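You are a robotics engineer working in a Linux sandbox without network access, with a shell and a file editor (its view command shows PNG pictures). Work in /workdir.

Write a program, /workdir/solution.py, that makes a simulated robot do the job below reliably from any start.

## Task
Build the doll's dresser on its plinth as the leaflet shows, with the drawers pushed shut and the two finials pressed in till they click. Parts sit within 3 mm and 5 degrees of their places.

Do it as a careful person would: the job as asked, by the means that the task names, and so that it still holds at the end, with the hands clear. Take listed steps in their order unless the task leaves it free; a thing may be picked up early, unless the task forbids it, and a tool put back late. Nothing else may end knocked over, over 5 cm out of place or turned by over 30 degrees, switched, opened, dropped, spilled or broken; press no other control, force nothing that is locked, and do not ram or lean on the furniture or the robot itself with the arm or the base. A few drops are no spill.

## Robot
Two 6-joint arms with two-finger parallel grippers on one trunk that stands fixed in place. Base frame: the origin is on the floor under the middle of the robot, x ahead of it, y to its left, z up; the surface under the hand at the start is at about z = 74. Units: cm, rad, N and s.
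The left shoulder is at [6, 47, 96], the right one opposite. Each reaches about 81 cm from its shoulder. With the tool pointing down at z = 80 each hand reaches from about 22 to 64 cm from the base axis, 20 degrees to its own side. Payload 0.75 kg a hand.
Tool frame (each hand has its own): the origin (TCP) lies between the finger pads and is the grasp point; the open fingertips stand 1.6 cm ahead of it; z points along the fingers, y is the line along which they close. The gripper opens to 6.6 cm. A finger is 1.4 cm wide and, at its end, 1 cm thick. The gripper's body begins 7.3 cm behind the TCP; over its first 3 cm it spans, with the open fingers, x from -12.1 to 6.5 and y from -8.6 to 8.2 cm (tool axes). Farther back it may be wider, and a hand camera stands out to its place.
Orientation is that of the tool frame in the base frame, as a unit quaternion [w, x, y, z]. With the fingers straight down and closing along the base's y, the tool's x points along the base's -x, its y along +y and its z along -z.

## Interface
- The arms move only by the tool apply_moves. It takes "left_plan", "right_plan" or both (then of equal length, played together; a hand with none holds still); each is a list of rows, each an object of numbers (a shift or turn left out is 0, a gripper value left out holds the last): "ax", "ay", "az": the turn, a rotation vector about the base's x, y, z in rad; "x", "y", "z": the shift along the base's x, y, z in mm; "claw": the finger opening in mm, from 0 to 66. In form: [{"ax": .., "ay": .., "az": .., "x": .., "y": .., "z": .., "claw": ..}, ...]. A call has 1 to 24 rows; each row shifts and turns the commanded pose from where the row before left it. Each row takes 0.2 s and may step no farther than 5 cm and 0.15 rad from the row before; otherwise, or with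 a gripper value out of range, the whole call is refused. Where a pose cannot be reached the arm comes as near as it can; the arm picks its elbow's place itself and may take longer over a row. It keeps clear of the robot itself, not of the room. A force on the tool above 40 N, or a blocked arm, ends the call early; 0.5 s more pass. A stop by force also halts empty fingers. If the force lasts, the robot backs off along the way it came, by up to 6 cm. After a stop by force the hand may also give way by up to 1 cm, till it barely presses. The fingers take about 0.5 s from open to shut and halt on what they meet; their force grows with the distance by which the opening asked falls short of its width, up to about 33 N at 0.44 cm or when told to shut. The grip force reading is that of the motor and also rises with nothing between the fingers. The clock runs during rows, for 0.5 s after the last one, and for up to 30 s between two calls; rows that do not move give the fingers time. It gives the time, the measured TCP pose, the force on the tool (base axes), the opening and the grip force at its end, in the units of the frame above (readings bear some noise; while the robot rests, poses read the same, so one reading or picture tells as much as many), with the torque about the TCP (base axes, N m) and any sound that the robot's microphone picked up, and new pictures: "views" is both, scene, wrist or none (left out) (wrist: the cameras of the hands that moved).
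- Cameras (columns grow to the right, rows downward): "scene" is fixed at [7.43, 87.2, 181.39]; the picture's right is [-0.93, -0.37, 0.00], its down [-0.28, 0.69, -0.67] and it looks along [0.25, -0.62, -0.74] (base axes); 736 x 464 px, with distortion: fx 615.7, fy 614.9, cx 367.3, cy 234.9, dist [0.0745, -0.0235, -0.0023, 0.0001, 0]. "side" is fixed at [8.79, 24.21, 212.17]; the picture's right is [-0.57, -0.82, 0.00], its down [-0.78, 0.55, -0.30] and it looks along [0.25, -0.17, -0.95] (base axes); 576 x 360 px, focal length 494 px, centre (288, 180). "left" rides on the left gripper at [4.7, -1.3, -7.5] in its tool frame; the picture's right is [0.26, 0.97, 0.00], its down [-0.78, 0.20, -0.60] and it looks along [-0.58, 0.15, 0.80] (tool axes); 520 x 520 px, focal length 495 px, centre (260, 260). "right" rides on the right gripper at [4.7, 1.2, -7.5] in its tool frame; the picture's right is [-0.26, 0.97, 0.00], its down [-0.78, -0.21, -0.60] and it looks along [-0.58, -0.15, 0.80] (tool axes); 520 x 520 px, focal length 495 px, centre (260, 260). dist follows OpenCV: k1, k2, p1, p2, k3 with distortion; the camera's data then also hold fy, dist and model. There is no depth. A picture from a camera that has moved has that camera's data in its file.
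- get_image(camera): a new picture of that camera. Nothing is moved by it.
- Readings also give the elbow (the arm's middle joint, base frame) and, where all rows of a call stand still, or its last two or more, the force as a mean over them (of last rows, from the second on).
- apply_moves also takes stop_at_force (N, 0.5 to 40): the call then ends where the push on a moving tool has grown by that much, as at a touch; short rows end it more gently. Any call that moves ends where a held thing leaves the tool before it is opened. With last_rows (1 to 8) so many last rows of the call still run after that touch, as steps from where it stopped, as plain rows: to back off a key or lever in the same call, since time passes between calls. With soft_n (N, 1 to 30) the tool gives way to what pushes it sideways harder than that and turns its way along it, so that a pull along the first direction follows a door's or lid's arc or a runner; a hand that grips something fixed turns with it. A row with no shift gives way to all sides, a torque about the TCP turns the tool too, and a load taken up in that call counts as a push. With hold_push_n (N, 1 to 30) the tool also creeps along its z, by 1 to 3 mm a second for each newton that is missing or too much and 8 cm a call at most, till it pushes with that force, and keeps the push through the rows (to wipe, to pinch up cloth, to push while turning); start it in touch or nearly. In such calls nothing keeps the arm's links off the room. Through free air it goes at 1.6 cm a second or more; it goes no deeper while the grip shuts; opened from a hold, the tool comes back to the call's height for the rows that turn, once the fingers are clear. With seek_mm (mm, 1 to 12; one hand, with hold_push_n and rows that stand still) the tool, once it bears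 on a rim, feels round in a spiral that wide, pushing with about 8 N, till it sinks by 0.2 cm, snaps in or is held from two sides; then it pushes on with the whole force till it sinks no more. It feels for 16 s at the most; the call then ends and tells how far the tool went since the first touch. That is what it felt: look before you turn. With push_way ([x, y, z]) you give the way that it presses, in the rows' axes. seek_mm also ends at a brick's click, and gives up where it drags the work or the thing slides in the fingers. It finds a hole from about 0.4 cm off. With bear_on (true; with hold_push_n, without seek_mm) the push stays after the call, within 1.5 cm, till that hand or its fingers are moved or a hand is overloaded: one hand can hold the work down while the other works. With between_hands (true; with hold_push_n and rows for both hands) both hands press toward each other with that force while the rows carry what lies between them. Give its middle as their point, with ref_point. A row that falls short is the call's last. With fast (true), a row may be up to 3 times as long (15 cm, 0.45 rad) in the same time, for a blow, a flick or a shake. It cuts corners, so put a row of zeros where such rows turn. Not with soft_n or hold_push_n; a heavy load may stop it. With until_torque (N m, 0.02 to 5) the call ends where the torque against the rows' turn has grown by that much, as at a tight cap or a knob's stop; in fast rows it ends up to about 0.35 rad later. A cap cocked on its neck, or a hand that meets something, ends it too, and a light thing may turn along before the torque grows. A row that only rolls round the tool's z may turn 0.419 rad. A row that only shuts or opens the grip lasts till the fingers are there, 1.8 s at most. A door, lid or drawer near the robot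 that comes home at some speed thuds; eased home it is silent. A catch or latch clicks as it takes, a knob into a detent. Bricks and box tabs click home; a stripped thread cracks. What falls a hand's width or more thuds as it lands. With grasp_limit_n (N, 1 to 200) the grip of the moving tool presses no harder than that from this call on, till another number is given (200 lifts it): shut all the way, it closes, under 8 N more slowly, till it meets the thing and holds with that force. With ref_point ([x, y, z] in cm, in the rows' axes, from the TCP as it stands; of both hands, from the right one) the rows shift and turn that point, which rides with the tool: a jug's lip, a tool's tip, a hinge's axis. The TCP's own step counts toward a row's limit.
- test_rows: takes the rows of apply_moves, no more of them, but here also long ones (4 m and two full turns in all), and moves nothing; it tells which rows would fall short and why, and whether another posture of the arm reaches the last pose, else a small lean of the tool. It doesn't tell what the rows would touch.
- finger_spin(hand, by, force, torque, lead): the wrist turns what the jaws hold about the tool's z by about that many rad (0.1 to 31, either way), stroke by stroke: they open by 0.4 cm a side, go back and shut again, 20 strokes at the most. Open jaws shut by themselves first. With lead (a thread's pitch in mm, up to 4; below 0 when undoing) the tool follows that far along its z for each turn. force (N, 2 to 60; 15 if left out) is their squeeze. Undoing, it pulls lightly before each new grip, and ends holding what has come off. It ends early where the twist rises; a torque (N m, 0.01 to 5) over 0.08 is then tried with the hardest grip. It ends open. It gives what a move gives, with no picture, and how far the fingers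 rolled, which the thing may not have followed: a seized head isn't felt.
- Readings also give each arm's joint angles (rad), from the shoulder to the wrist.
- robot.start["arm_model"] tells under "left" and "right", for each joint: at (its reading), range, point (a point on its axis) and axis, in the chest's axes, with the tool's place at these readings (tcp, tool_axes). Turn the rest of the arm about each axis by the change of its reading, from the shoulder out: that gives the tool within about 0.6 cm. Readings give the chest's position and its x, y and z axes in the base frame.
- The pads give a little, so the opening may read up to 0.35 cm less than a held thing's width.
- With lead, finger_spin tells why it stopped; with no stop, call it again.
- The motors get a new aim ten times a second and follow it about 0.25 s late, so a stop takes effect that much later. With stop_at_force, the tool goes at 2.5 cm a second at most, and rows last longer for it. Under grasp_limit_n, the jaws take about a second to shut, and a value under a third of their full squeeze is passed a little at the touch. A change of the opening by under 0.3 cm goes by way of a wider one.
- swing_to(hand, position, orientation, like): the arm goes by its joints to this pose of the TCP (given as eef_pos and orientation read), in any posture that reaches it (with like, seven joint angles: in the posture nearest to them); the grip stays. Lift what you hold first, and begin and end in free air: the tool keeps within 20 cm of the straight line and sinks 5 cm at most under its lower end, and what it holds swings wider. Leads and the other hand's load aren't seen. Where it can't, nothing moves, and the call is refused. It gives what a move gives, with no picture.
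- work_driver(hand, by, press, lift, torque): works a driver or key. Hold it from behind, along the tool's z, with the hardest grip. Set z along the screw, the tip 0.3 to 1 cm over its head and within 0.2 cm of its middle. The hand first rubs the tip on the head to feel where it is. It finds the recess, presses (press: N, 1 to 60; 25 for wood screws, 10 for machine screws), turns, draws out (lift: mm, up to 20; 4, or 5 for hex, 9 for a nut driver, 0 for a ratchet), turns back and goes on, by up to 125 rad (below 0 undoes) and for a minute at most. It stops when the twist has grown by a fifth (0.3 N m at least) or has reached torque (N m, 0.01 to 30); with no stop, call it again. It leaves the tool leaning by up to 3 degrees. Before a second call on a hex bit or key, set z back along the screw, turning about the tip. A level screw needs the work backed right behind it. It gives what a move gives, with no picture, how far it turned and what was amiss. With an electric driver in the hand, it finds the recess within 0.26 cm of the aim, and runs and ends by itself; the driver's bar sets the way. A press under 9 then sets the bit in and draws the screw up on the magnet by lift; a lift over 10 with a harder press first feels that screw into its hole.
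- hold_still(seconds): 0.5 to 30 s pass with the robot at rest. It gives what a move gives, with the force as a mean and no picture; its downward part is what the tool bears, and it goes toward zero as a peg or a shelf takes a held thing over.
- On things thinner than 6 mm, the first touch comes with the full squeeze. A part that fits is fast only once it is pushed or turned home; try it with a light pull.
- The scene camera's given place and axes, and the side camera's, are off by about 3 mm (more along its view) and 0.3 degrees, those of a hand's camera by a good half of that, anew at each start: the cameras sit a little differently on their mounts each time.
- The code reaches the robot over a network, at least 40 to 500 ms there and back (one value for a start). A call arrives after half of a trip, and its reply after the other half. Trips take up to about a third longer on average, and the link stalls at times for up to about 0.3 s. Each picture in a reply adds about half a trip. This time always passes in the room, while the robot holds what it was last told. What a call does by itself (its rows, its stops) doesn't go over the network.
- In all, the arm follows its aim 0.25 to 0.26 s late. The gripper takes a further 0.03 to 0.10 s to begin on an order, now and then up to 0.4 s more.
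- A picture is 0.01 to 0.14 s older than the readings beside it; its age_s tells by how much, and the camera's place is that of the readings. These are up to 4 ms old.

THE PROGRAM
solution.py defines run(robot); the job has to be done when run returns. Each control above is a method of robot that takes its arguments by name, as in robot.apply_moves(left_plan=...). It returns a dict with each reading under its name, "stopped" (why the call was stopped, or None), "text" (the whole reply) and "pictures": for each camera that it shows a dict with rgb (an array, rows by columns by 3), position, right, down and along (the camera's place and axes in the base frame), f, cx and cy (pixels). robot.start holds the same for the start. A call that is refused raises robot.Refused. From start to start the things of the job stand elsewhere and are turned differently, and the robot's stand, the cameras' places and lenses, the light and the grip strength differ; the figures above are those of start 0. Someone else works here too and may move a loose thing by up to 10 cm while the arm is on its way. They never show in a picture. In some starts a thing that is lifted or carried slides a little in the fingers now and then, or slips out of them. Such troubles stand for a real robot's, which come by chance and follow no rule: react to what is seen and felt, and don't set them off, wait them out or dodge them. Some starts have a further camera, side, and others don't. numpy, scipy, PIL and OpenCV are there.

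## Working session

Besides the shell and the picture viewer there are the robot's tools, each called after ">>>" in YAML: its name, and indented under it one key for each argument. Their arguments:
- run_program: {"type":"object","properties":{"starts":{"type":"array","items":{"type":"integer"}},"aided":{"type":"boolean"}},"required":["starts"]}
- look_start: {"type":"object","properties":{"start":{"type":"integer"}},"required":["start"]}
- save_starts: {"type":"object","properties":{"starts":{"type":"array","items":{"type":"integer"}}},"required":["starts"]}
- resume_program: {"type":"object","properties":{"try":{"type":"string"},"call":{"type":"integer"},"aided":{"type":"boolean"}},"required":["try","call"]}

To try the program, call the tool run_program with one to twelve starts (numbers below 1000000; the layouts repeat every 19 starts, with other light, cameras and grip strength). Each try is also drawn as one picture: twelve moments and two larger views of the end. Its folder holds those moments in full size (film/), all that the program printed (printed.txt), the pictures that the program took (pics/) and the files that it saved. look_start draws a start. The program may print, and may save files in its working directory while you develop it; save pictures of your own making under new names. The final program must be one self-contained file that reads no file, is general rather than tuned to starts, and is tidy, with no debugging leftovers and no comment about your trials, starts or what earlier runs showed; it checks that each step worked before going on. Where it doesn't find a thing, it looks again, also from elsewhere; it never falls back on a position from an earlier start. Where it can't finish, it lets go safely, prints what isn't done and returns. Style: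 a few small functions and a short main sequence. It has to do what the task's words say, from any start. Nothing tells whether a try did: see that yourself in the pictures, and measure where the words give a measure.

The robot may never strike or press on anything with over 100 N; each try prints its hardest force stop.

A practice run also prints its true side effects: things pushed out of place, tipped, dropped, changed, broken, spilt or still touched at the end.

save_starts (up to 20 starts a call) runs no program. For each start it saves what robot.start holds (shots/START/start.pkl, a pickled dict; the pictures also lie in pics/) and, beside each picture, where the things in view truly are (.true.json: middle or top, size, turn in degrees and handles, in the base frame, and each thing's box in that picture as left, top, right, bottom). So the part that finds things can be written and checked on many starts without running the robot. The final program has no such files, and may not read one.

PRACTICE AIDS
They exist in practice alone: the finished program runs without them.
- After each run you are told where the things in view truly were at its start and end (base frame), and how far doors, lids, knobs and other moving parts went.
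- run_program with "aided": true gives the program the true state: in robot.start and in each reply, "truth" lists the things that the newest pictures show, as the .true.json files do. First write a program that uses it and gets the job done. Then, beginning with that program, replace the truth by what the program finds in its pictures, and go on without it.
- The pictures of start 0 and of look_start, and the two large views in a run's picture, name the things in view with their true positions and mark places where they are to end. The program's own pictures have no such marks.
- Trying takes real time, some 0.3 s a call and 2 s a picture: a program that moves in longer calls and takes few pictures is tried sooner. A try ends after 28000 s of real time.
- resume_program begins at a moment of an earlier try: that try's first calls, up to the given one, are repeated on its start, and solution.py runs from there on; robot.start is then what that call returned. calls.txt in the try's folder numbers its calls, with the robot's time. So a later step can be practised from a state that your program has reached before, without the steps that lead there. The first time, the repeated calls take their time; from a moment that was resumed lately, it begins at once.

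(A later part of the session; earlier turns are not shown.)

```bash
cd /workdir && cat src/g_room.py src/h_plan.py
```

```text
# ---------------------------------------------------------------- keeping clear

BODY_BALLS = np.array([*[(-.4, y, -8.6, 2.9) for y in (-6, -3, 0, 3, 6)], (-9, 0, -11.3, 4), (-5, 0, -11.5, 2.6),
                       (-1, 0, -12, 3.8), (0, 0, -16, 3.8), (0, 0, -20, 4)])
FINGER_BALLS = np.array([(.3, .25, 1, .8), (.15, .85, -.7, 1.3), (-.1, 1.5, -3.1, 2.2), (-.2, 1.7, -5.6, 2.7)])
FINGER_POINTS = np.vstack([np.linspace(*finger_ring(z)[pair], 3 + 2 * (z < 0)) for pair in ([0, 1], [2, 3])
                           for z in (1.64, 1.25, .8, .3, -.2, -.75, -1.3, -1.9, -2.5, -3.2, -4, -4.8)])


def on_both_fingers(rows, opening):
    """Points or balls of one finger, for both fingers at each opening."""
    half = np.asarray(opening, float)[..., None, None] / 2 * np.eye(rows.shape[1])[1]
    return np.concatenate([rows + half, (rows + half) * (1, -1, 1, 1)[:rows.shape[1]]], -2)


def hand_balls(arm, T, opening, fingers=FINGER_BALLS):
    """The middles and radii of balls that cover the hand at each tool pose."""
    body = np.vstack([BODY_BALLS, (5.3, 1.4 * arm.sign, -8.2, 1.5)])
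    balls = np.concatenate([np.broadcast_to(body, (len(T), *body.shape)),
                            on_both_fingers(fingers, np.broadcast_to(opening, len(T)))], 1)
    return place(T, balls[..., :3]), balls[0, :, 3]


def link_balls(places):
    shoulder, elbow, wrist = places[:, 1], places[:, 2], places[:, 4]
    balls = [shoulder + k * (elbow - shoulder) for k in (.35, .55, .8, 1)] + [elbow + k * (wrist - elbow) for k in np.arange(1, 7) / 7]
    return np.stack(balls, 1), np.array([6] * 4 + [4.5] * 6)


def arm_balls(arm, q, opening, **fingers):
    _, places, T = arm.chain(np.reshape(q, (-1, 6)))
    (hand, hand_radii), (links, link_radii) = hand_balls(arm, T, opening, **fingers), link_balls(places)
    return np.concatenate([hand, links], 1), np.r_[hand_radii, link_radii]


def ball_gaps(first, second):
    """The gap between each set of balls of the first and each of the second."""
    (a, a_radii), (b, b_radii) = first, second
    flat_a, flat_b = np.float32(a.reshape(-1, 3)), np.float32(b.reshape(-1, 3))
    squares = np.square(flat_a).sum(1)[:, None] + np.square(flat_b).sum(1) - 2 * flat_a @ flat_b.T
    distances = np.sqrt(np.maximum(squares, 0)).reshape(*a.shape[:2], *b.shape[:2])
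    return ((distances - np.float32(b_radii)).min(3) - a_radii[:, None]).min(1)


def room(points, radii, things, far=3):
    """For each set of balls, the gap to the nearest of the things' boxes."""
    radii, flat = np.broadcast_to(radii, points.shape[:2]).ravel(), np.float32(points.reshape(-1, 3))
    gaps, axes = np.full(len(flat), float(far)), flat.T.copy()
    for thing in things:
        corners, near = place(thing.where, thing.shape.starts), np.arange(len(flat))
        for axis in (2, 1, 0):
            near = near[abs(axes[axis, near] - (corners[:, axis].max() + corners[:, axis].min()) / 2)
                        < np.ptp(corners[:, axis]) / 2 + far + radii[near]]
        local = place(inv(thing.where), flat[near]).T.copy()
        for box in thing.shape.boxes if len(near) else ():
            out = abs(local - box.mean(1)[:, None]) - np.diff(box) / 2
            distance = np.sqrt(np.square(np.maximum(out, 0)).sum(0)) + np.minimum(out.max(0), 0)
            gaps[near] = np.minimum(gaps[near], distance - radii[near])
    return gaps.reshape(points.shape[:2]).min(1)


FINE_FINGERS = np.vstack([np.c_[FINGER_POINTS, np.zeros(len(FINGER_POINTS))], FINGER_BALLS[-1:]])


def room_for_arm(arm, q, opening, things):
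    """The gap between the arm and the things, or the arm's own links, at each posture."""
    if not len(q):
        return np.zeros(0)
    points, radii = arm_balls(arm, q, opening, fingers=FINE_FINGERS)
    hand, links = points[:, :len(BODY_BALLS) + 1], points[:, -10:-3]
    own = norm(hand[:, :, None] - links[:, None], axis=3) - radii[:hand.shape[1], None] - radii[-10:-3]
    return np.minimum(room(points, radii, things), own.min((1, 2)) + 1)


def strain(q):
    """What a posture costs for being near the joints' limits."""
    margin = np.minimum(q - JOINT_RANGE[0], JOINT_RANGE[1] - q)
    return np.where(margin > 0, 8 * np.square(np.maximum(.35 - margin, 0)), np.inf).sum(-1)


def tightness(gap, least=.03, enough=.6):
    return np.where(gap < least, np.inf, 2 * np.square(np.maximum(1 - gap / enough, 0)))


def way_through(cell, arm, goal, opening):
    """Joint waypoints from where the arm is to goal that keep clear of everything, or None."""
    load, other, opening = cell.load(arm), cell.other(arm), 0 if opening == 0 else arm.opening
    things = cell.obstacles() + [part for part in cell.parts if part.holder is other]
    in_the_way = arm_balls(other, other.angles, other.opening)

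    def gaps(q):
        found = np.minimum(room_for_arm(arm, q, opening, things), ball_gaps(arm_balls(arm, q, opening), in_the_way)[:, 0] - .7)
        return np.minimum(found, room(place(arm.tool(q) @ load.pose, load.shape.points), 0, things)) if load else found

    if not ball_gaps(arm_balls(arm, goal, opening), in_the_way).item() > .7:
        return None
    ends = np.array([arm.angles, goal])
    end_gaps, end_places = np.minimum(gaps(ends), 2), arm.tool(ends)[:, :3, 3]

    def clear(q):
        from_ends = norm(arm.tool(q)[:, None, :3, 3] - end_places, axis=2)
        return gaps(q) > np.minimum((end_gaps - .25 + .2 * from_ends).min(1), 2)

    def sweep(a, b):
        return abs(a - b) @ (55, 55, 40, 15, 20, 8)

    lifts = [shift(-back, 0, up) for back in (0, 4, 10) for up in (0, 3, 7, 13, 20)][1:]
    near = [arm.solve(np.array([lift @ T for lift in lifts] + [T @ shift(z=-k) for k in (3, 7)])) for T in arm.tool(ends)]
    raised = [np.r_[q[0], lean, bend, q[3:]] for q in ends for lean in (.3, -.1, -.5) for bend in (1.2, 1.6)]
    anywhere = ends[0] + dice.random((80, 1)) * (ends[1] - ends[0]) + dice.normal((0, -.25, .1, 0, 0, 0), .25, (80, 6))
    nodes = np.vstack(near + [raised, anywhere])
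    nodes = nodes[np.isfinite(strain(nodes))]
    nodes = np.vstack([ends, nodes[clear(nodes)]])
    lengths, failures, checked = sweep(nodes[:, None], nodes) + 6, np.zeros(len(nodes)), set()
    for _ in range(150):
        before = dijkstra(lengths + (lengths > 0) * failures ** 2, indices=1, return_predecessors=True)[1]
        if before[0] < 0:
            break
        route = [0]
        while route[-1] != 1:
            route.append(before[route[-1]])
        for a, b in set(zip(route, route[1:])) - checked:
            if not clear(np.linspace(nodes[a], nodes[b], int(lengths[a, b] / 1.3))).all():
                lengths[a, b] = lengths[b, a] = 0
                failures[[a, b]] += 1
                break
            checked.add((a, b))
        else:
            return nodes[route]


def travel(cell, arm, goal, opening=None):
    """Takes an arm through free air to the joint angles goal."""
    waypoints = way_through(cell, arm, goal, opening)
    if waypoints is None:
        raise Mishap(f"no free way for the {arm.name} arm")
    pace, path = (2.2, .09) if cell.load(arm) else (3.5, .12), []
    for a, b in zip(waypoints, waypoints[1:]):
        poses = arm.tool(np.linspace(a, b, 9))
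        length = sum(abs(step_to(A, B)) for A, B in zip(poses, poses[1:]))
        count = int(1.4 * max(norm(length[:3]) / pace[0], norm(length[3:]) / pace[1], abs(b - a).max() / .2)) + 2
        path += [a + share * (b - a) for share in eased(count)] + [b]
    arm.follow(path, opening=opening)


RESTING = np.array([.3, -.35, 1.9, 0, 1.5, .3])


def go_to_work(cell, arm, poses, opening=None):
    """Takes an arm to the first of the poses in which it will work; an idle other arm makes room first."""
    other, postures = cell.other(arm), arm.solve(np.array(poses))
    if not np.isfinite(postures).all():
        raise Mishap(f"that is out of the {arm.name} arm's reach")
    gap = ball_gaps(arm_balls(arm, postures, OPEN), arm_balls(other, other.angles, OPEN)).min()
    if not cell.load(other) and (gap < 4 or way_through(cell, arm, postures[0], opening) is None):
        travel(cell, other, RESTING)
    travel(cell, arm, postures[0], opening)


def viewpoint(cell, arm, target, from_side, distances, beside=None):
    """Joint angles from which the arm's camera sees target past the balls beside, preferably from from_side."""
    choices = np.array(list(itertools.product(range(0, 360, 15), range(10, 90, 12), range(0, 360, 45), distances)))
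    bearing, rise, roll, distance = choices.T
    cameras = shift(*target) @ turn(Z, bearing) @ turn(Y, 90 + rise) @ turn(Z, roll) @ pose(-distance[:, None] * Z)
    q = arm.solve(cameras @ inv(arm.camera.pose))
    cost = strain(q) + distance / 8 + 2 * norm(cameras[:, :3, 2] + unit(from_side), axis=1) + .3 * abs(np.nan_to_num(q) - arm.angles).sum(1)
    best = np.argsort(cost)[:400]
    best = best[np.isfinite(cost[best])]
    cost = cost[best] + tightness(room_for_arm(arm, q[best], OPEN, cell.obstacles()), 2, 3)
    if beside and len(best):
        cost += tightness(ball_gaps(arm_balls(arm, q[best], OPEN), beside).min(1), 2.5, 6)
        marks = target + 2.5 * np.vstack([0 * Z, np.eye(3), -np.eye(3), 2 * Y, -2 * Y])
        rays = marks[:, None] + np.linspace(.05, .9, 12)[:, None] * (cameras[best, None, None, :3, 3] - marks[:, None])
        blocked = ball_gaps((rays.reshape(-1, 12, 3), np.zeros(12)), (beside[0][:1], beside[1])) < 0
        cost += 4 * blocked.reshape(len(best), -1).mean(1)
    if not np.isfinite(cost).any():
        raise Mishap(f"no view for the {arm.name} camera")
    return q[best[cost.argmin()]]


# ---------------------------------------------------------------- choosing grips

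# Where a part may be pinched: the axis of closing, the width, the places, and what such a grip costs.
PINCHES = {
    "cupboard side": [(Y, .6, itertools.product((-1.4, 0, 1.2), [0], (-2, -1, 1.3, 2.6)), 0),
                      (X, 4.5, itertools.product([0], (-.3, 0, .3), (-1.5, 1.5)), 2)],
    "rack side": [(Y, .6, itertools.product((-.4, .4), [0], (-2.5, .15, 2.6, 3.3)), 0),
                  (X, 2.4, itertools.product([0], (-.3, 0, .3), (-2.5, .15, 2.8)), 2)],
    "drawer shelf": [(X, 4.5, itertools.product([0], (-5.1, -3.2, -2, -1.5, 1.5, 2, 3.2, 5.1), (0, .3)), 0)],
    "worktop": [(X, 5.8, itertools.product([0], range(-6, 7, 2), (-.15, .2)), 0)],
    "cornice": [(X, 3.7, itertools.product([0], range(-6, 7, 2), (-.15, .15)), 0)],
    "plate shelf": [(X, 2.4, itertools.product([0], (-5, 0, 5), (-.3, 0, .3)), 0),
                    (Z, .6, itertools.product([-.65], (-3, -1.5, 0, 1.5, 3), [0]), 0)],
    "back panel": [(X, .5, [*itertools.product([0], (-3.5, 0, 3.5), (-6.5, 6.5)), *itertools.product([0], (-3.5, 3.5), (-3, 3))], 0)],
    "red drawer": [(Y, 5.5, itertools.product((-1.2, -.6, .6), [0], (-.3, .5)), 0),
                   (X, 4.5, itertools.product([.65], (-1.9, 1.9), (-.3, .5)), .5)],
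    "finial": [(Y, 1.4, [(0, 0, .45)], 0)],
}
PINCHES = {name: [(axis, width, list(spots), cost) for axis, width, spots, cost in ways] for name, ways in PINCHES.items()}
PINCHES["blue drawer"] = PINCHES["red drawer"]
PAD = np.array([.33, 0, 1.2])
BACK_OFF, PUT_DOWN_COST, HANDOVER_COST = 3.5, 3, 3

Grips = collections.namedtuple("Grips", "tool width cost")
Berth = collections.namedtuple("Berth", "pose way length")
Leg = collections.namedtuple("Leg", "arm tool width")
Plan = collections.namedtuple("Plan", "cost part leg then")


def clear_of(width):
    return np.minimum(width + 1, OPEN)


def spins(name):
    """The turns about its own axis that leave a part looking the same."""
    return turn(Z, np.arange(0, 360, 20 if name == "finial" else 360))


def skew(name, tool):
    """The turn that would lay the fingers flat on a part, for poses of the tool in the part's frame."""
    return np.cross(tool[..., :3, 1], np.round(tool[..., :3, 1])) * (name != "finial")


@functools.cache
def grips_for(name, askew):
    """The tool's poses in the part's frame at which the fingers can pinch it, squarely or also askew."""
    found, leans = [], [(np.eye(3), 0)]
    if askew and name == "back panel":
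        leans += [(rotation(axis, angle), 3) for axis in (Y, Z) for angle in (-.13, .13)]
    elif askew:
        leans += [(rotation(Z, angle), 2 + 10 * abs(angle)) for angle in (-.3, -.2, -.1, .1, .2, .3)]
    for axis, width, spots, cost in PINCHES[name]:
        for spot, side, angle, (lean, more) in itertools.product(spots, (1, -1), np.radians(range(0, 360, 6)), leans):
            along = rotation(axis, angle) @ np.roll(axis, 1)
            T = pose(spot, lean @ np.c_[np.cross(side * axis, along), side * axis, along]) @ shift(*-PAD)
            found.append((T, width, cost + more + .06 * norm(spot)))
    tool, width, cost = map(np.array, zip(*found))
    in_tool = place(inv(tool), SHAPES[name].points)
    depth = np.where(abs(in_tool[..., 0]) < 2, -in_tool[..., 2], 0).max(1).clip(0)
    return Grips(tool[depth < 4.5], width[depth < 4.5], (cost + .1 * depth)[depth < 4.5])


def grips_and_start(cell, part, berth, askew):
    """The grips on a part, and what each costs each arm to begin with; a held part has its present grip alone."""
    grips, turns = grips_for(part.name, askew), spins(part.name)
    if part.holder:
        grips = Grips(*[np.concatenate([column, [now]]) for column, now in zip(grips, (inv(part.pose), part.width, 0))])
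    present = np.tile(np.arange(len(grips.tool)) == len(grips.tool) - 1, len(turns))
    grips = Grips((turns[:, None] @ grips.tool).reshape(-1, 4, 4), *np.tile(grips[1:], len(turns)))
    if part.holder:
        return grips, {arm: np.where(present & (arm is part.holder), 0, np.inf) for arm in cell.arms}
    return grips, {arm: berth_costs(arm, part.name, berth, grips, cell.obstacles(but=part)) for arm in cell.arms}


def however_spun(part, costs):
    count = len(spins(part.name))
    return {arm: np.tile(cost.reshape(count, -1).min(0), count) for arm, cost in costs.items()}


def berth_costs(arm, name, berth, grips, things=None, among=True, opening=OPEN):
    """What each grip costs for taking a part from a berth or bringing it there; without things, by reach alone."""
    cost, tried = np.full(len(grips.tool), np.inf), np.flatnonzero(np.broadcast_to(among, len(grips.tool)))
    tried = tried[np.isfinite(strain(arm.solve(berth.pose @ grips.tool[tried])))]
    at, width = berth.pose @ grips.tool[tried], grips.width[tried]
    visits = [(at @ shift(z=-BACK_OFF), np.maximum(opening, clear_of(width))), (at @ shift(z=-1.5), clear_of(width)), (at, clear_of(width))]
    visits += [(shift(*-berth.way * berth.length * share) @ at, width) for share in (.3, .6, 1)]
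    q = arm.solve(np.array([T for T, _ in visits]))
    looking_up = np.maximum((at @ arm.camera.pose)[:, 2, 2] + .4, 0)
    cost[tried] = strain(q).max(0) + looking_up + np.where(np.ptp(np.nan_to_num(q), axis=0).max(1) < 1.5, 0, np.inf)
    for k in (2, 0, 5, 1, 3, 4) if things else ():
        left = np.isfinite(cost[tried])
        gaps = room_for_arm(arm, q[k, left], visits[k][1][left], things + [Thing(name, berth.pose)] * (k < 3))
        cost[tried[left]] += tightness(gaps) / 3
    return cost


def free_berths(cell, part, liking):
    """Places on the mat where the part could be laid down, at the three spots with most room and liking."""
    spots = np.array([(x, y, 1) for x in range(-17, 6) for y in range(-31, 32)], float)
    things, berths = cell.obstacles(but=part), []
    holders = SHAPES["mat"].boxes[1:]
    space = norm(np.maximum(abs(spots[:, None] - holders.mean(2)) - np.ptp(holders, axis=2) / 2, 0), axis=2).min(1)
    merit = np.minimum(space, room(spots[:, None], 0, things[2:], 7)) + liking(spots)
    for _ in range(3):
        spot = spots[merit.argmax()]
        merit[norm(spots - spot, axis=1) < 6] = -np.inf
        for T in resting_poses(part.shape, 30):
            T = shift(*spot[:2]) @ T
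            points = place(T, part.shape.points)
            if on_mat(points, -.5) and room(np.maximum(points, (-np.inf, -np.inf, .6))[None], 0, things)[0] > .5:
                berths.append(Berth(T, -Z, 2.5))
    return berths


def handover_costs(giver, taker, grips, given, taken):
    """What it costs for the two hands to hold the part at once, for each pair of grips."""
    balls = [hand_balls(arm, grips.tool[which], clear_of(grips.width[which])) for arm, which in ((giver, given), (taker, taken))]
    facing = grips.tool[given, :3, 2] @ grips.tool[taken, :3, 2].T
    return HANDOVER_COST + tightness(ball_gaps(*balls), 1.2, 3.5) + np.where(facing < .5, abs(facing + .2), np.inf)


def one_more_leg(cell, part, grips, to_go, so_far, berths):
    """The cost to the goal of each arm and grip, if the part is regripped once more, and how that is done."""
    costs = {arm: np.full(len(grips.tool), np.inf) for arm in cell.arms}
    how = {arm: np.full(len(grips.tool), None) for arm in cell.arms}

    def offer(arm, cost, ways):
        for index in np.flatnonzero(cost + grips.cost < costs[arm]):
            costs[arm][index], how[arm][index] = cost[index] + grips.cost[index], ways(index)

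    for giver in cell.arms:
        taker, given = cell.other(giver), np.flatnonzero(np.isfinite(so_far[giver]))
        taken = np.argsort(to_go[taker])[:min(400, np.isfinite(to_go[taker]).sum())]
        if len(given) and len(taken) and part.name != "finial":
            pairs = np.full((len(grips.tool), len(taken)), np.inf)
            for some in np.array_split(given, len(given) // 100 + 1):
                pairs[some] = handover_costs(giver, taker, grips, some, taken) + to_go[taker][taken]
            best = taken[pairs.argmin(1)]
            offer(giver, pairs.min(1), lambda index: Leg(taker, grips.tool[best[index]], grips.width[best[index]]))

    def by_way_of(berth, things):
        downward = (berth.pose @ grips.tool)[:, 2, 2] < -.3
        onward = min((berth_costs(arm, part.name, berth, grips, things, downward & np.isfinite(to_go[arm])) + to_go[arm]).min()
                     for arm in cell.arms)
        return {arm: PUT_DOWN_COST + onward + berth_costs(
            arm, part.name, berth, grips, things, downward & np.isfinite(so_far[arm] + onward)) for arm in cell.arms}

    hopes = [min((cost + so_far[arm]).min() for arm, cost in by_way_of(berth, None).items()) for berth in berths]
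    for k in np.argsort(hopes)[:min(12, np.isfinite(hopes).sum())]:
        for arm, cost in by_way_of(berths[k], cell.obstacles(but=part)).items():
            offer(arm, cost, lambda index: berths[k])
    return costs, how


def way_up(part):
    return Berth(part.where, -Z, max(2.2, 3.5 - place(part.where, part.shape.starts)[:, 2].min()))


def way_out(part, step):
    """The berth in which a part lies: it comes out of the dresser as it went in, and else upward."""
    offset = part.where[:3, 3] - step.goal[:3, 3]
    if norm(np.cross(offset, step.way)) < .8 and -offset @ step.way < step.gates[0]:
        return Berth(part.where, step.way, step.gates[0] + 1 + offset @ step.way)
    return way_up(part)


def plan(cell, part, step, askew=False):
    """The cheapest way of a part to its goal: the grip to begin with, and what to do with it:
    a Leg to hand it over to, a Berth to lay it in, or None to fit it in."""
    grips, so_far = grips_and_start(cell, part, way_out(part, step), askew)
    grips = grips._replace(cost=grips.cost + cell.setbacks * dice.random(len(grips.cost)))
    goal = Berth(shift(*-step.way * step.short) @ step.goal, step.way, step.gates[0] + 1.2 - step.short)
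    off_line = norm(np.cross(place(grips.tool, PAD[None])[:, 0], step.way), axis=1)
    on_edges = (norm(skew(part.name, grips.tool), axis=1) > .06) & (grips.width > 2)
    unsteady = grips.cost + .2 * off_line + 8 * on_edges
    to_go = {arm: unsteady + berth_costs(arm, part.name, goal, grips, cell.obstacles(but=part), opening=0)
             for arm in cell.arms}
    how, options = {arm: np.full(len(grips.tool), None) for arm in cell.arms}, []
    for legs in (1, 2, 3):
        for arm, cost in (to_go if part.holder else however_spun(part, to_go)).items():
            k = (so_far[arm] + cost).argmin()
            options.append(Plan(so_far[arm][k] + cost[k], part, Leg(arm, grips.tool[k], grips.width[k]), how[arm][k]))
        best = min(options, key=lambda option: option.cost)
        if best.cost < 3.5 * legs + 1 or legs == 3:
            return best
        if legs == 1:
            later = however_spun(part, to_go)
            berths = free_berths(cell, part, lambda at: -.15 * np.max([norm(at - arm.base[:3, 3], axis=1) for arm in cell.arms], 0))
        else:
            anyhow = {arm: np.zeros(len(grips.tool)) for arm in cell.arms}
            later = however_spun(part, one_more_leg(cell, part, grips, later, anyhow, berths)[0])
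        to_go, how = one_more_leg(cell, part, grips, later, so_far, berths)


def plan_aside(cell, part):
    """The cheapest way to be rid of a part: laid down, upright if it can be, away from here and from the
    dresser's front, or else let go as it hangs from the fingers, just over the mat."""
    grips, so_far = grips_and_start(cell, part, way_up(part), False)
    berths = free_berths(cell, part, lambda at: np.minimum(abs(at[:, 1]), norm(at - part.where[:3, 3], axis=1)).clip(0, 16) / 2)
    choices = [(4 * (berth.pose[2, 2] < .9), berth) for berth in berths]
    for berth in berths[::3] if part.holder else ():
        axes = (turn(Z, dice.uniform(0, 360)) @ turn(Y, 180) @ part.pose)[:3, :3]
        choices.append((20, berth._replace(pose=pose((*berth.pose[:2, 3], .6 - (part.shape.starts @ axes[2]).min()), axes))))
    options = [Plan(np.inf, part, None, None)]
    for (more, berth), arm in itertools.product(choices, cell.arms):
        cost = more + so_far[arm] + grips.cost + berth_costs(
            arm, part.name, berth, grips, cell.obstacles(but=part), np.isfinite(so_far[arm]))
        options.append(Plan(cost.min(), part, Leg(arm, grips.tool[cost.argmin()], grips.width[cost.argmin()]), berth))
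    return min(options, key=lambda option: option.cost)


def in_the_way(cell, parts, step):
    """A loose thing on the mat without which one of these parts could be brought to its goal."""
    known = cell.parts
    lying = [thing for thing in known if thing.doubt is ON_MAT and thing not in parts]
    for thing in sorted(lying, key=lambda thing: norm(thing.where[:2, 3] - (-8, 0))):
        cell.parts = [part for part in known if part is not thing]
        cost = min(plan(cell, part, step).cost for part in parts)
        cell.parts = known
        if np.isfinite(cost):
            return thing
```

```bash
cd /workdir && cat src/i_skills.py src/j_main.py
```

```text
# ---------------------------------------------------------------- looking for parts

LOOKOUTS = [(-7, 22), (-7, -24), (-9, 3), (-7, -8), (4, 20), (4, -20), (-18, 26), (-18, -26), (-18, 0), (6, 0),
            (-4, 38), (-4, -38)]
FROM_ABOVE, FROM_ASIDE = np.array([-.5, -.3, 1]), np.array([-1, -.4, .5])


def check(cell, *arms):
    """Looks; a part that has gone from its place on the mat is sought in the same pictures."""
    cell.look(*arms)
    cell.seek([part for part in cell.parts if part.missed and part.doubt is ON_MAT])


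def look_down_on(cell, x, y):
    """Looks at a place of the mat with the nearer of the free hands."""
    arm = min(cell.arms, key=lambda arm: abs(arm.base[1, 3] - y) + 100 * bool(cell.load(arm)))
    posture = viewpoint(cell, arm, np.array([x, y, 0.]), FROM_ABOVE * (1, arm.sign, 1), (34, 40))
    go_to_work(cell, arm, [arm.tool(posture)], OPEN)
    check(cell, arm)
    if not arm.calibrated:
        cell.calibrate(*cell.views)
    cell.search(*cell.views)


def survey(cell):
    """Looks over the mat, place by place, till all parts are known and both cameras are calibrated."""
    for x, y in LOOKOUTS:
        if cell.lost or not all(arm.calibrated for arm in cell.arms):
            look_down_on(cell, x, y)


def go_watched(cell, arm, poses, point, opening=None):
    """Takes an arm to the first of its working poses, and the other hand's camera to where it sees a point."""
    watcher, postures = cell.other(arm), arm.solve(np.array(poses))
    if not np.isfinite(postures).all():
        raise Mishap(f"that is out of the {arm.name} arm's reach")

    def watch():
        side, beside = FROM_ASIDE * (1, watcher.sign, 1), arm_balls(arm, [*postures[::-1], arm.angles], OPEN)
        travel(cell, watcher, viewpoint(cell, watcher, point, side, (20, 24, 29, 35), beside), OPEN)

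    try:
        watch()
        travel(cell, arm, postures[0], opening)
    except Mishap:
        travel(cell, watcher, RESTING)
        travel(cell, arm, postures[0], opening)
        with contextlib.suppress(Mishap):
            watch()


def refind(cell, part, guesses):
    """Tries other poses for a part whose edges fit the last pictures poorly; tells whether it is seen then."""
    if not part.clearly_seen:
        rivals = [Thing(part.name, T, 4 * part.doubt, part.holder) for T in [part.pose, *guesses]]
        for best in cell.fitting(cell.views, rivals, but=part)[:1]:
            if best.fits_better_than(part):
                part.pose, part.edges_found, part.edges_in_view = best.pose, best.edges_found, best.edges_in_view
    return part.seen


def check_hold(cell, part, *arms):
    """Finds how a part sits in the fingers, by these arms' cameras or both; tells how far it has slid."""
    check(cell, *arms or cell.arms)
    slides = [shift(x, 0, z) for x, z in ((.6, 0), (-.6, 0), (0, .6), (0, 1.2), (.6, .8), (-.6, .8))]
    swings = [turn(Y, side * angle) for angle in (10, 20, 35, 50, 70, 90) for side in (1, -1)]
    askew = part.home[:3, :3] @ skew(part.name, inv(part.home))
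    squarings = [moved(np.eye(4), np.r_[0, 0, 0, -share * askew]) for share in (.5, 1) if part.doubt is ASKEW]
    guesses = [shift(*PAD) @ slip @ shift(*-PAD) @ part.home for slip in squarings + slides + swings]
    if not refind(cell, part, guesses):
        raise Mishap(f"the {part.name} is not to be seen in the {part.holder.name} hand")
    slip, part.home = norm(part.from_home() * (1, 1, 1, 4, 4, 4)), part.pose
    return slip


def view_dresser(cell):
    """Looks at the dresser from its front with each free hand."""
    free = [arm for arm in cell.arms if not cell.load(arm)]
    middle = Z * max(part.goal[2, 3] for part in cell.parts if part.goal is not None) / 2
    for arm in free:
        other, side = cell.other(arm), FROM_ASIDE * (1, 1.5 * arm.sign, 1)
        beside = arm_balls(other, other.angles, OPEN)
        travel(cell, arm, viewpoint(cell, arm, middle, side, (27, 31, 35), beside), OPEN)
    check(cell, *free)


# ---------------------------------------------------------------- handling

def take(cell, part, leg, then=()):
    """Closes a hand on a part, where it lies or where the other hand holds it."""
    arm, planned, name = leg.arm, part.where, part.name

    def tool(before):
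        return part.where @ leg.tool @ shift(z=-before)

    go_to_work(cell, arm, [tool(BACK_OFF), tool(0), *then], OPEN)
    for _ in range(3):
        if part.holder:
            check_hold(cell, part)
        else:
            check(cell, arm)
            cell.seek([part] if part in cell.parts and not part.seen else [])
        if part not in cell.parts or part.name != name or norm(step_to(planned, part.where) * (1, 1, 1, 6, 6, 6)) > 2:
            raise Mishap(f"the {name} is not where it was")
        if norm(step_to(arm.where, tool(BACK_OFF))[:3]) < 1:
            break
        arm.go(tool(BACK_OFF))
    arm.run_up(tool(1.5), tool(0)[:3, 2], .17 - .3 * norm(skew(name, leg.tool)), clear_of(leg.width))
    arm.slide(tool(0))
    if norm(step_to(arm.where, tool(0))[:3]) > .45:
        raise Mishap(f"the fingers do not get round the {name}")
    arm.grip(0)
    if not leg.width - .4 < arm.opening < leg.width + .7:
        raise Mishap(f"the fingers closed to {arm.opening} cm on the {name}")


def back_off(arm, width):
    arm.grip(clear_of(width))
    arm.slide(arm.where @ shift(z=-1.2))
    arm.go(arm.where @ shift(z=1.2 - BACK_OFF))


def hold(part, leg):
    part.expect(inv(leg.tool), ASKEW if norm(skew(part.name, leg.tool)) > .06 else GRIPPED, leg.arm)
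    part.width = leg.width


def pick_up(cell, part, leg, berth):
    lift = shift(*-berth.way * berth.length)
    take(cell, part, leg, [lift @ part.where @ leg.tool])
    hold(part, leg)
    leg.arm.slide(lift @ leg.arm.where)
    if part.doubt is ASKEW:
        check_hold(cell, part, leg.arm)


def let_go(part):
    arm = part.holder
    part.expect(part.where, LET_GO)
    back_off(arm, part.width)


def meeting(cell, part, leg):
    """The holder's joint angles at which the other hand can best take the part over."""
    giver, count = part.holder, 6000
    tools = np.array([inv(part.pose), leg.tool])
    middle = np.mean([arm.base[:3, 3] for arm in cell.arms], 0)
    at = np.c_[dice.uniform(-17, -8, count), middle[1] + dice.uniform(-8, 8, count), dice.uniform(9, 20, count)]
    poses = pose(at, Rotation.random(count, random_state=dice).as_matrix()) @ shift(*-tools[:, :3, 3].mean(0))
    visits = [(arm, arm.solve(poses @ tool @ shift(z=-back))) for arm, tool in zip((giver, leg.arm), tools) for back in (0, BACK_OFF)]
    cost = sum(strain(q) + .05 * np.square(np.nan_to_num(q[:, 3])) for _, q in visits) + at[:, 2] / 10
    cost += sum(np.maximum((poses @ tool @ arm.camera.pose)[:, 2, 2] + .4, 0) for arm, tool in zip((giver, leg.arm), tools))
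    best = np.argsort(cost)[:min(200, np.isfinite(cost).sum())]
    if len(best):
        gaps = [room_for_arm(arm, q[best], OPEN, cell.obstacles()) for arm, q in visits]
        gaps.append(room(place(poses[best], part.shape.points), 0, cell.obstacles()))
        gaps.append(.8 + ball_gaps(arm_balls(giver, visits[0][1][best], clear_of(part.width)),
                                   arm_balls(leg.arm, visits[2][1][best], clear_of(leg.width))).diagonal())
        cost = cost[best] + tightness(np.min(gaps, 0), 1.8, 3)
        if np.isfinite(cost).any():
            return visits[0][1][best[cost.argmin()]]
    raise Mishap(f"the hands cannot meet with the {part.name}")


def hand_over(cell, part, leg):
    giver, width = part.holder, part.width
    go_to_work(cell, giver, [giver.tool(meeting(cell, part, leg))])
    check_hold(cell, part, giver)
    take(cell, part, leg)
    hold(part, leg)
    back_off(giver, width)


def lay_down(cell, part, berth):
    arm = part.holder

    def tool(above):
        return shift(z=above) @ berth.pose @ inv(part.pose)

    go_to_work(cell, arm, [tool(berth.length), tool(0) @ shift(z=-BACK_OFF), tool(0)])
    if check_hold(cell, part, arm) > 1:
        raise Mishap(f"the {part.name} has shifted in the fingers")
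    arm.go(tool(.5))
    arm.slide(tool(-.15))
    let_go(part)
    part.expect(pose((*part.pose[:2, 3], berth.pose[2, 3]), berth.pose[:3, :3]), ON_MAT)


# ---------------------------------------------------------------- joining

HIGH = .09  # A part that is slid in is aimed so much too high, since one that bears down on its mates tips them.
FINIAL_FORCES = (3, 6, 9, 13, 18)


def mates(cell, step):
    return [part for part in cell.parts if part.name == step.mates and part.goal is not None]


def joints(cell, step):
    """For each mate of a step, the point where the part will touch it, and how far that lies off its place."""
    for mate in mates(cell, step):
        point = np.clip(place(inv(mate.goal), step.goal[:3, 3]), mate.shape.low, mate.shape.high)
        yield place(mate.goal, point), place(mate.pose, point) - place(mate.goal, point)


def target(cell, step):
    """The step's goal, shifted as the parts are that it meets."""
    return shift(*np.mean([off for _, off in joints(cell, step)], 0)) @ step.goal


def still_to_go(cell, part, step):
    """How far the part is from home along its way, at the joint where it is farthest."""
    return max((point + off - place(part.where @ inv(step.goal), point)) @ step.way for point, off in joints(cell, step))


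def in_line(cell, part, step):
    """Whether a part lies in its joints, be it not yet home."""
    step_left = step_to(part.where, target(cell, step))
    askew = norm(np.cross(part.where[:3, 2], Z)) if part.name == "finial" else norm(step_left[3:])
    return (norm(np.cross(step_left[:3], step.way)) < .3 and askew < .09
            and -.3 < still_to_go(cell, part, step) < step.gates[-1] - .2)


def found_in_joints(cell, part, step):
    """Seeks a part in the last pictures along the line on which it goes in."""
    return refind(cell, part, [shift(*-step.way * back) @ step.goal for back in (0, .4, .8, 1.3, 1.8)])


def watch_joint(cell, part, step):
    """Looks at a held part and at its mates, which one that is slid in may have tipped back."""
    for mate in mates(cell, step):
        mate.pose = mate.home
    if check_hold(cell, part) > .7:
        raise Mishap(f"the {part.name} has shifted in the fingers")
    for mate in mates(cell, step) if step.way[0] else ():
        heel = mate.goal @ shift(mate.shape.high[0], 0, mate.shape.low[2] + .9)
        refind(cell, mate, [heel @ turn(Y, angle) @ inv(heel) @ mate.goal for angle in (3, 6, 10, 15)])
    if all(mate.missed for mate in mates(cell, step)):
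        raise Mishap(f"the {step.mates} is not in its place")
    return still_to_go(cell, part, step)


def fit_in(cell, part, step):
    """Leads a held part through its gates, while the other hand's camera watches too."""
    arm, aside = part.holder, 0 * Z

    def tool(before):
        return shift(*HIGH * step.way[0] * Z + aside - step.way * before) @ target(cell, step) @ inv(part.pose)

    poses = [tool(step.gates[0] + 1.2), tool(step.short) @ shift(z=-BACK_OFF), tool(step.short)]
    mouth = step.goal[:3, 3] + step.way * ((part.shape.starts @ step.way).max() - step.gates[0])
    go_watched(cell, arm, poses, mouth)
    left = watch_joint(cell, part, step)
    for gate in step.gates:
        for attempt in itertools.count():
            if left < gate - .25:
                break
            if attempt:
                arm.slide(shift(*-step.way * (gate + .6 - step_to(part.where, step.goal)[:3] @ step.way)) @ arm.where)
                aside = np.cross(dice.normal(0, .025 * min(attempt, 3), 3), step.way)
                watch_joint(cell, part, step)
            if attempt == 7:
                raise Mishap(f"the {part.name} does not go in")
            arm.run_up(tool(gate + .35), step.way, .07)
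            arm.slide(tool(gate - .45), min(step.force, 1.5) * step.way)
            left = watch_joint(cell, part, step)
    for force in FINIAL_FORCES if part.name == "finial" else [step.force]:
        if "click" in arm.slide(tool(step.short), force * step.way)["text"]:
            break
    if watch_joint(cell, part, step) > step.short + .7:
        raise Mishap(f"the {part.name} sticks")
    let_go(part)


@functools.cache
def pokes():
    """Poses of a shut hand whose fingertips are at the origin and point more or less along z."""
    return np.array([turn(Z, bearing) @ turn(Y, tilt) @ turn(Z, roll - bearing) @ shift(-.33, 0, -1.7)
                     for tilt in (0, 15, 30, 45) for bearing in range(0, 360, 45 if tilt else 360) for roll in range(0, 360, 30)])


def press(cell, part, step, force):
    """Pushes a part home with shut fingers."""
    facing = turn(Y, 90 if step.way[0] else 180) @ pokes()

    def tool(part_at, before):
        return shift(*place(part_at, step.spot) - before * step.way) @ facing

    options = []
    for arm in cell.arms:
        start, end = arm.solve(tool(part.where, 1.5)), arm.solve(tool(step.goal, .5))
        cost = strain(start) + strain(end) + 3 - 3 * facing[:, :3, 2] @ step.way + .5 * abs(np.nan_to_num(start) - arm.angles).sum(1)
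        fine = np.isfinite(cost)
        cost[fine] += tightness(room_for_arm(arm, start[fine], .6, cell.obstacles()), .3, 1.2)
        cost[fine] += tightness(room_for_arm(arm, end[fine], .6, cell.obstacles(but=part) + [Thing(part.name, step.goal)]), .2, .5)
        options.append((cost.min(), arm, cost.argmin()))
    cost, arm, choice = min(options, key=lambda option: option[0])
    if not np.isfinite(cost):
        raise Mishap(f"no fingertip gets at the {part.name}")
    facing = facing[choice]
    go_watched(cell, arm, [tool(part.where, 1.5), tool(step.goal, 0)], place(part.where, step.spot), 0)
    check(cell, *cell.arms)
    arm.run_up(tool(part.where, .5), step.way, .12)
    arm.slide(tool(target(cell, step), -.1), force * step.way)
    arm.slide(tool(part.where, 1.5))
    part.pose = step.goal
# ---------------------------------------------------------------- the job

ATTEMPTS, ROUNDS = 8, 60


def loose(cell, name):
    return [part for part in cell.parts if part.name == name and part.goal is None]


def choose(cell, step):
    """The best plan for one of the loose parts of the step's kind, or else for a thing in its way."""
    parts = cell.held or loose(cell, step.name)
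    if not parts:
        raise Mishap(f"no {step.name} is to be seen")
    for askew in (False, True):
        options = [plan(cell, part, step, askew) if part.name == step.name else plan_aside(cell, part) for part in parts]
        best = min(options, key=lambda option: option.cost)
        if not np.isfinite(best.cost) and not askew and (hindrance := in_the_way(cell, parts, step)):
            best = plan_aside(cell, parts[0] if cell.held else hindrance)
        if np.isfinite(best.cost):
            return best
    raise Mishap(f"the {step.name} cannot be brought to its place as it lies")


def bring(cell, step):
    """Takes a loose part of the step's kind to its place, regripping it on the way as needed."""
    for _ in range(12):
        if not cell.held:
            survey(cell)
        _, part, leg, then = choose(cell, step)
        if not part.holder:
            pick_up(cell, part, leg, way_out(part, step))
            continue
        hold(part, leg)
        if then is None:
            fit_in(cell, part, step)
            return part
        (hand_over if isinstance(then, Leg) else lay_down)(cell, part, then)
    raise Mishap(f"the {step.name} gets no nearer")


def seat(cell, part, step):
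    """Looks whether a part that was let go in its joints is home, and pushes it there if it isn't."""
    for attempt in range(5):
        part.home = shift(*step.way * (step_to(step.goal, part.pose)[:3] @ step.way)) @ step.goal
        part.doubt = IN_PLACE + spread(*.25 * step.way, 0, 0, 0)
        part.pose = part.home if part.name == "finial" else part.pose
        check(cell, *cell.arms)
        if not part.clearly_seen:
            view_dresser(cell)
            if not found_in_joints(cell, part, step):
                part.expect(part.pose, ASKEW)
                cell.seek([] if refind(cell, part, []) else [part])
        if part not in cell.parts or not in_line(cell, part, step):
            raise Mishap(f"the {part.name} is not in its joints")
        if still_to_go(cell, part, step) < .15:
            part.home = part.goal = step.goal
            part.doubt = IN_PLACE
            return
        part.home = part.pose
        press(cell, part, step, step.force + attempt * max(step.force / 2, .4))
    raise Mishap(f"the {part.name} does not go home")


def inspect(cell):
    """Looks the dresser over; a part that has come out of its place counts as loose again."""
    view_dresser(cell)
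    built = [(step, cell.built(step)) for step in STEPS if cell.built(step)]
    for step, part in built:
        if found_in_joints(cell, part, step) and step_to(part.where, step.goal)[:3] @ step.way > .25:
            part.expect(part.pose, LET_GO)
            part.goal = None
    cell.seek([part for _, part in built if part.missed])


def recover(cell, step):
    """Gets the hands clear of what they touch after a mishap, and makes sure of what they hold."""
    for arm in cell.arms:
        if not cell.load(arm) and room_for_arm(arm, arm.angles[None], arm.opening, cell.obstacles() + cell.held) < .8:
            back_off(arm, arm.opening)
    for part in cell.held:
        if norm(part.where[:3, 3] - step.goal[:3, 3]) < step.gates[0] + 1:
            berth = way_out(part, step)
            part.holder.slide(shift(*-berth.way * berth.length) @ part.holder.where)
        try:
            check_hold(cell, part)
        except Mishap:
            cell.seek([part])
    for arm in cell.arms if cell.setbacks > 1 else ():
        if not cell.load(arm):
            travel(cell, arm, RESTING)


def advance(cell):
    """Does the first step of the leaflet that is still open."""
    if cell.setbacks:
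        recover(cell, cell.open_steps[0])
    if any(part.missed and part.goal is not None for part in cell.parts):
        inspect(cell)
    step = cell.open_steps[0]
    started = [part for part in loose(cell, step.name) if not part.holder and in_line(cell, part, step)]
    seat(cell, started[0] if started else bring(cell, step), step)


def set_up(robot):
    """Finds the kit by the first camera that shows it, or gives None."""
    cameras = [name for name in ("scene", "side", "left", "right") if name in robot.start["pictures"]]
    for name in 2 * cameras:
        kit = find_kit(robot.get_image(camera=name)["pictures"][name])
        if kit is not None:
            return Cell(robot, kit)


def stand_clear(cell):
    """Lays down what is still held, and takes both hands away."""
    for _ in range(3):
        with contextlib.suppress(Mishap, cell.robot.Refused):
            if cell.open_steps:
                recover(cell, cell.open_steps[0])
            for aside in [plan_aside(cell, part) for part in cell.held]:
                if aside.then:
                    lay_down(cell, aside.part, aside.then)
            for arm in cell.arms:
                travel(cell, arm, RESTING)
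            return


def build(cell):
    for _ in range(ROUNDS):
        try:
            if cell.open_steps:
                advance(cell)
            if not cell.open_steps:
                inspect(cell)
            cell.setbacks = 0
        except (Mishap, cell.robot.Refused) as trouble:
            print(f"Trying again: {trouble}.")
            cell.setbacks += 1
        if cell.setbacks == ATTEMPTS or not (cell.setbacks or cell.open_steps):
            return


def run(robot):
    cell = set_up(robot)
    if cell is None:
        print("Nothing is done: the kit is not to be seen.")
        return
    build(cell)
    stand_clear(cell)
    left = ", ".join(step.name for step in cell.open_steps)
    print(f"Not done: {left}." if left else "The dresser is built.")
```

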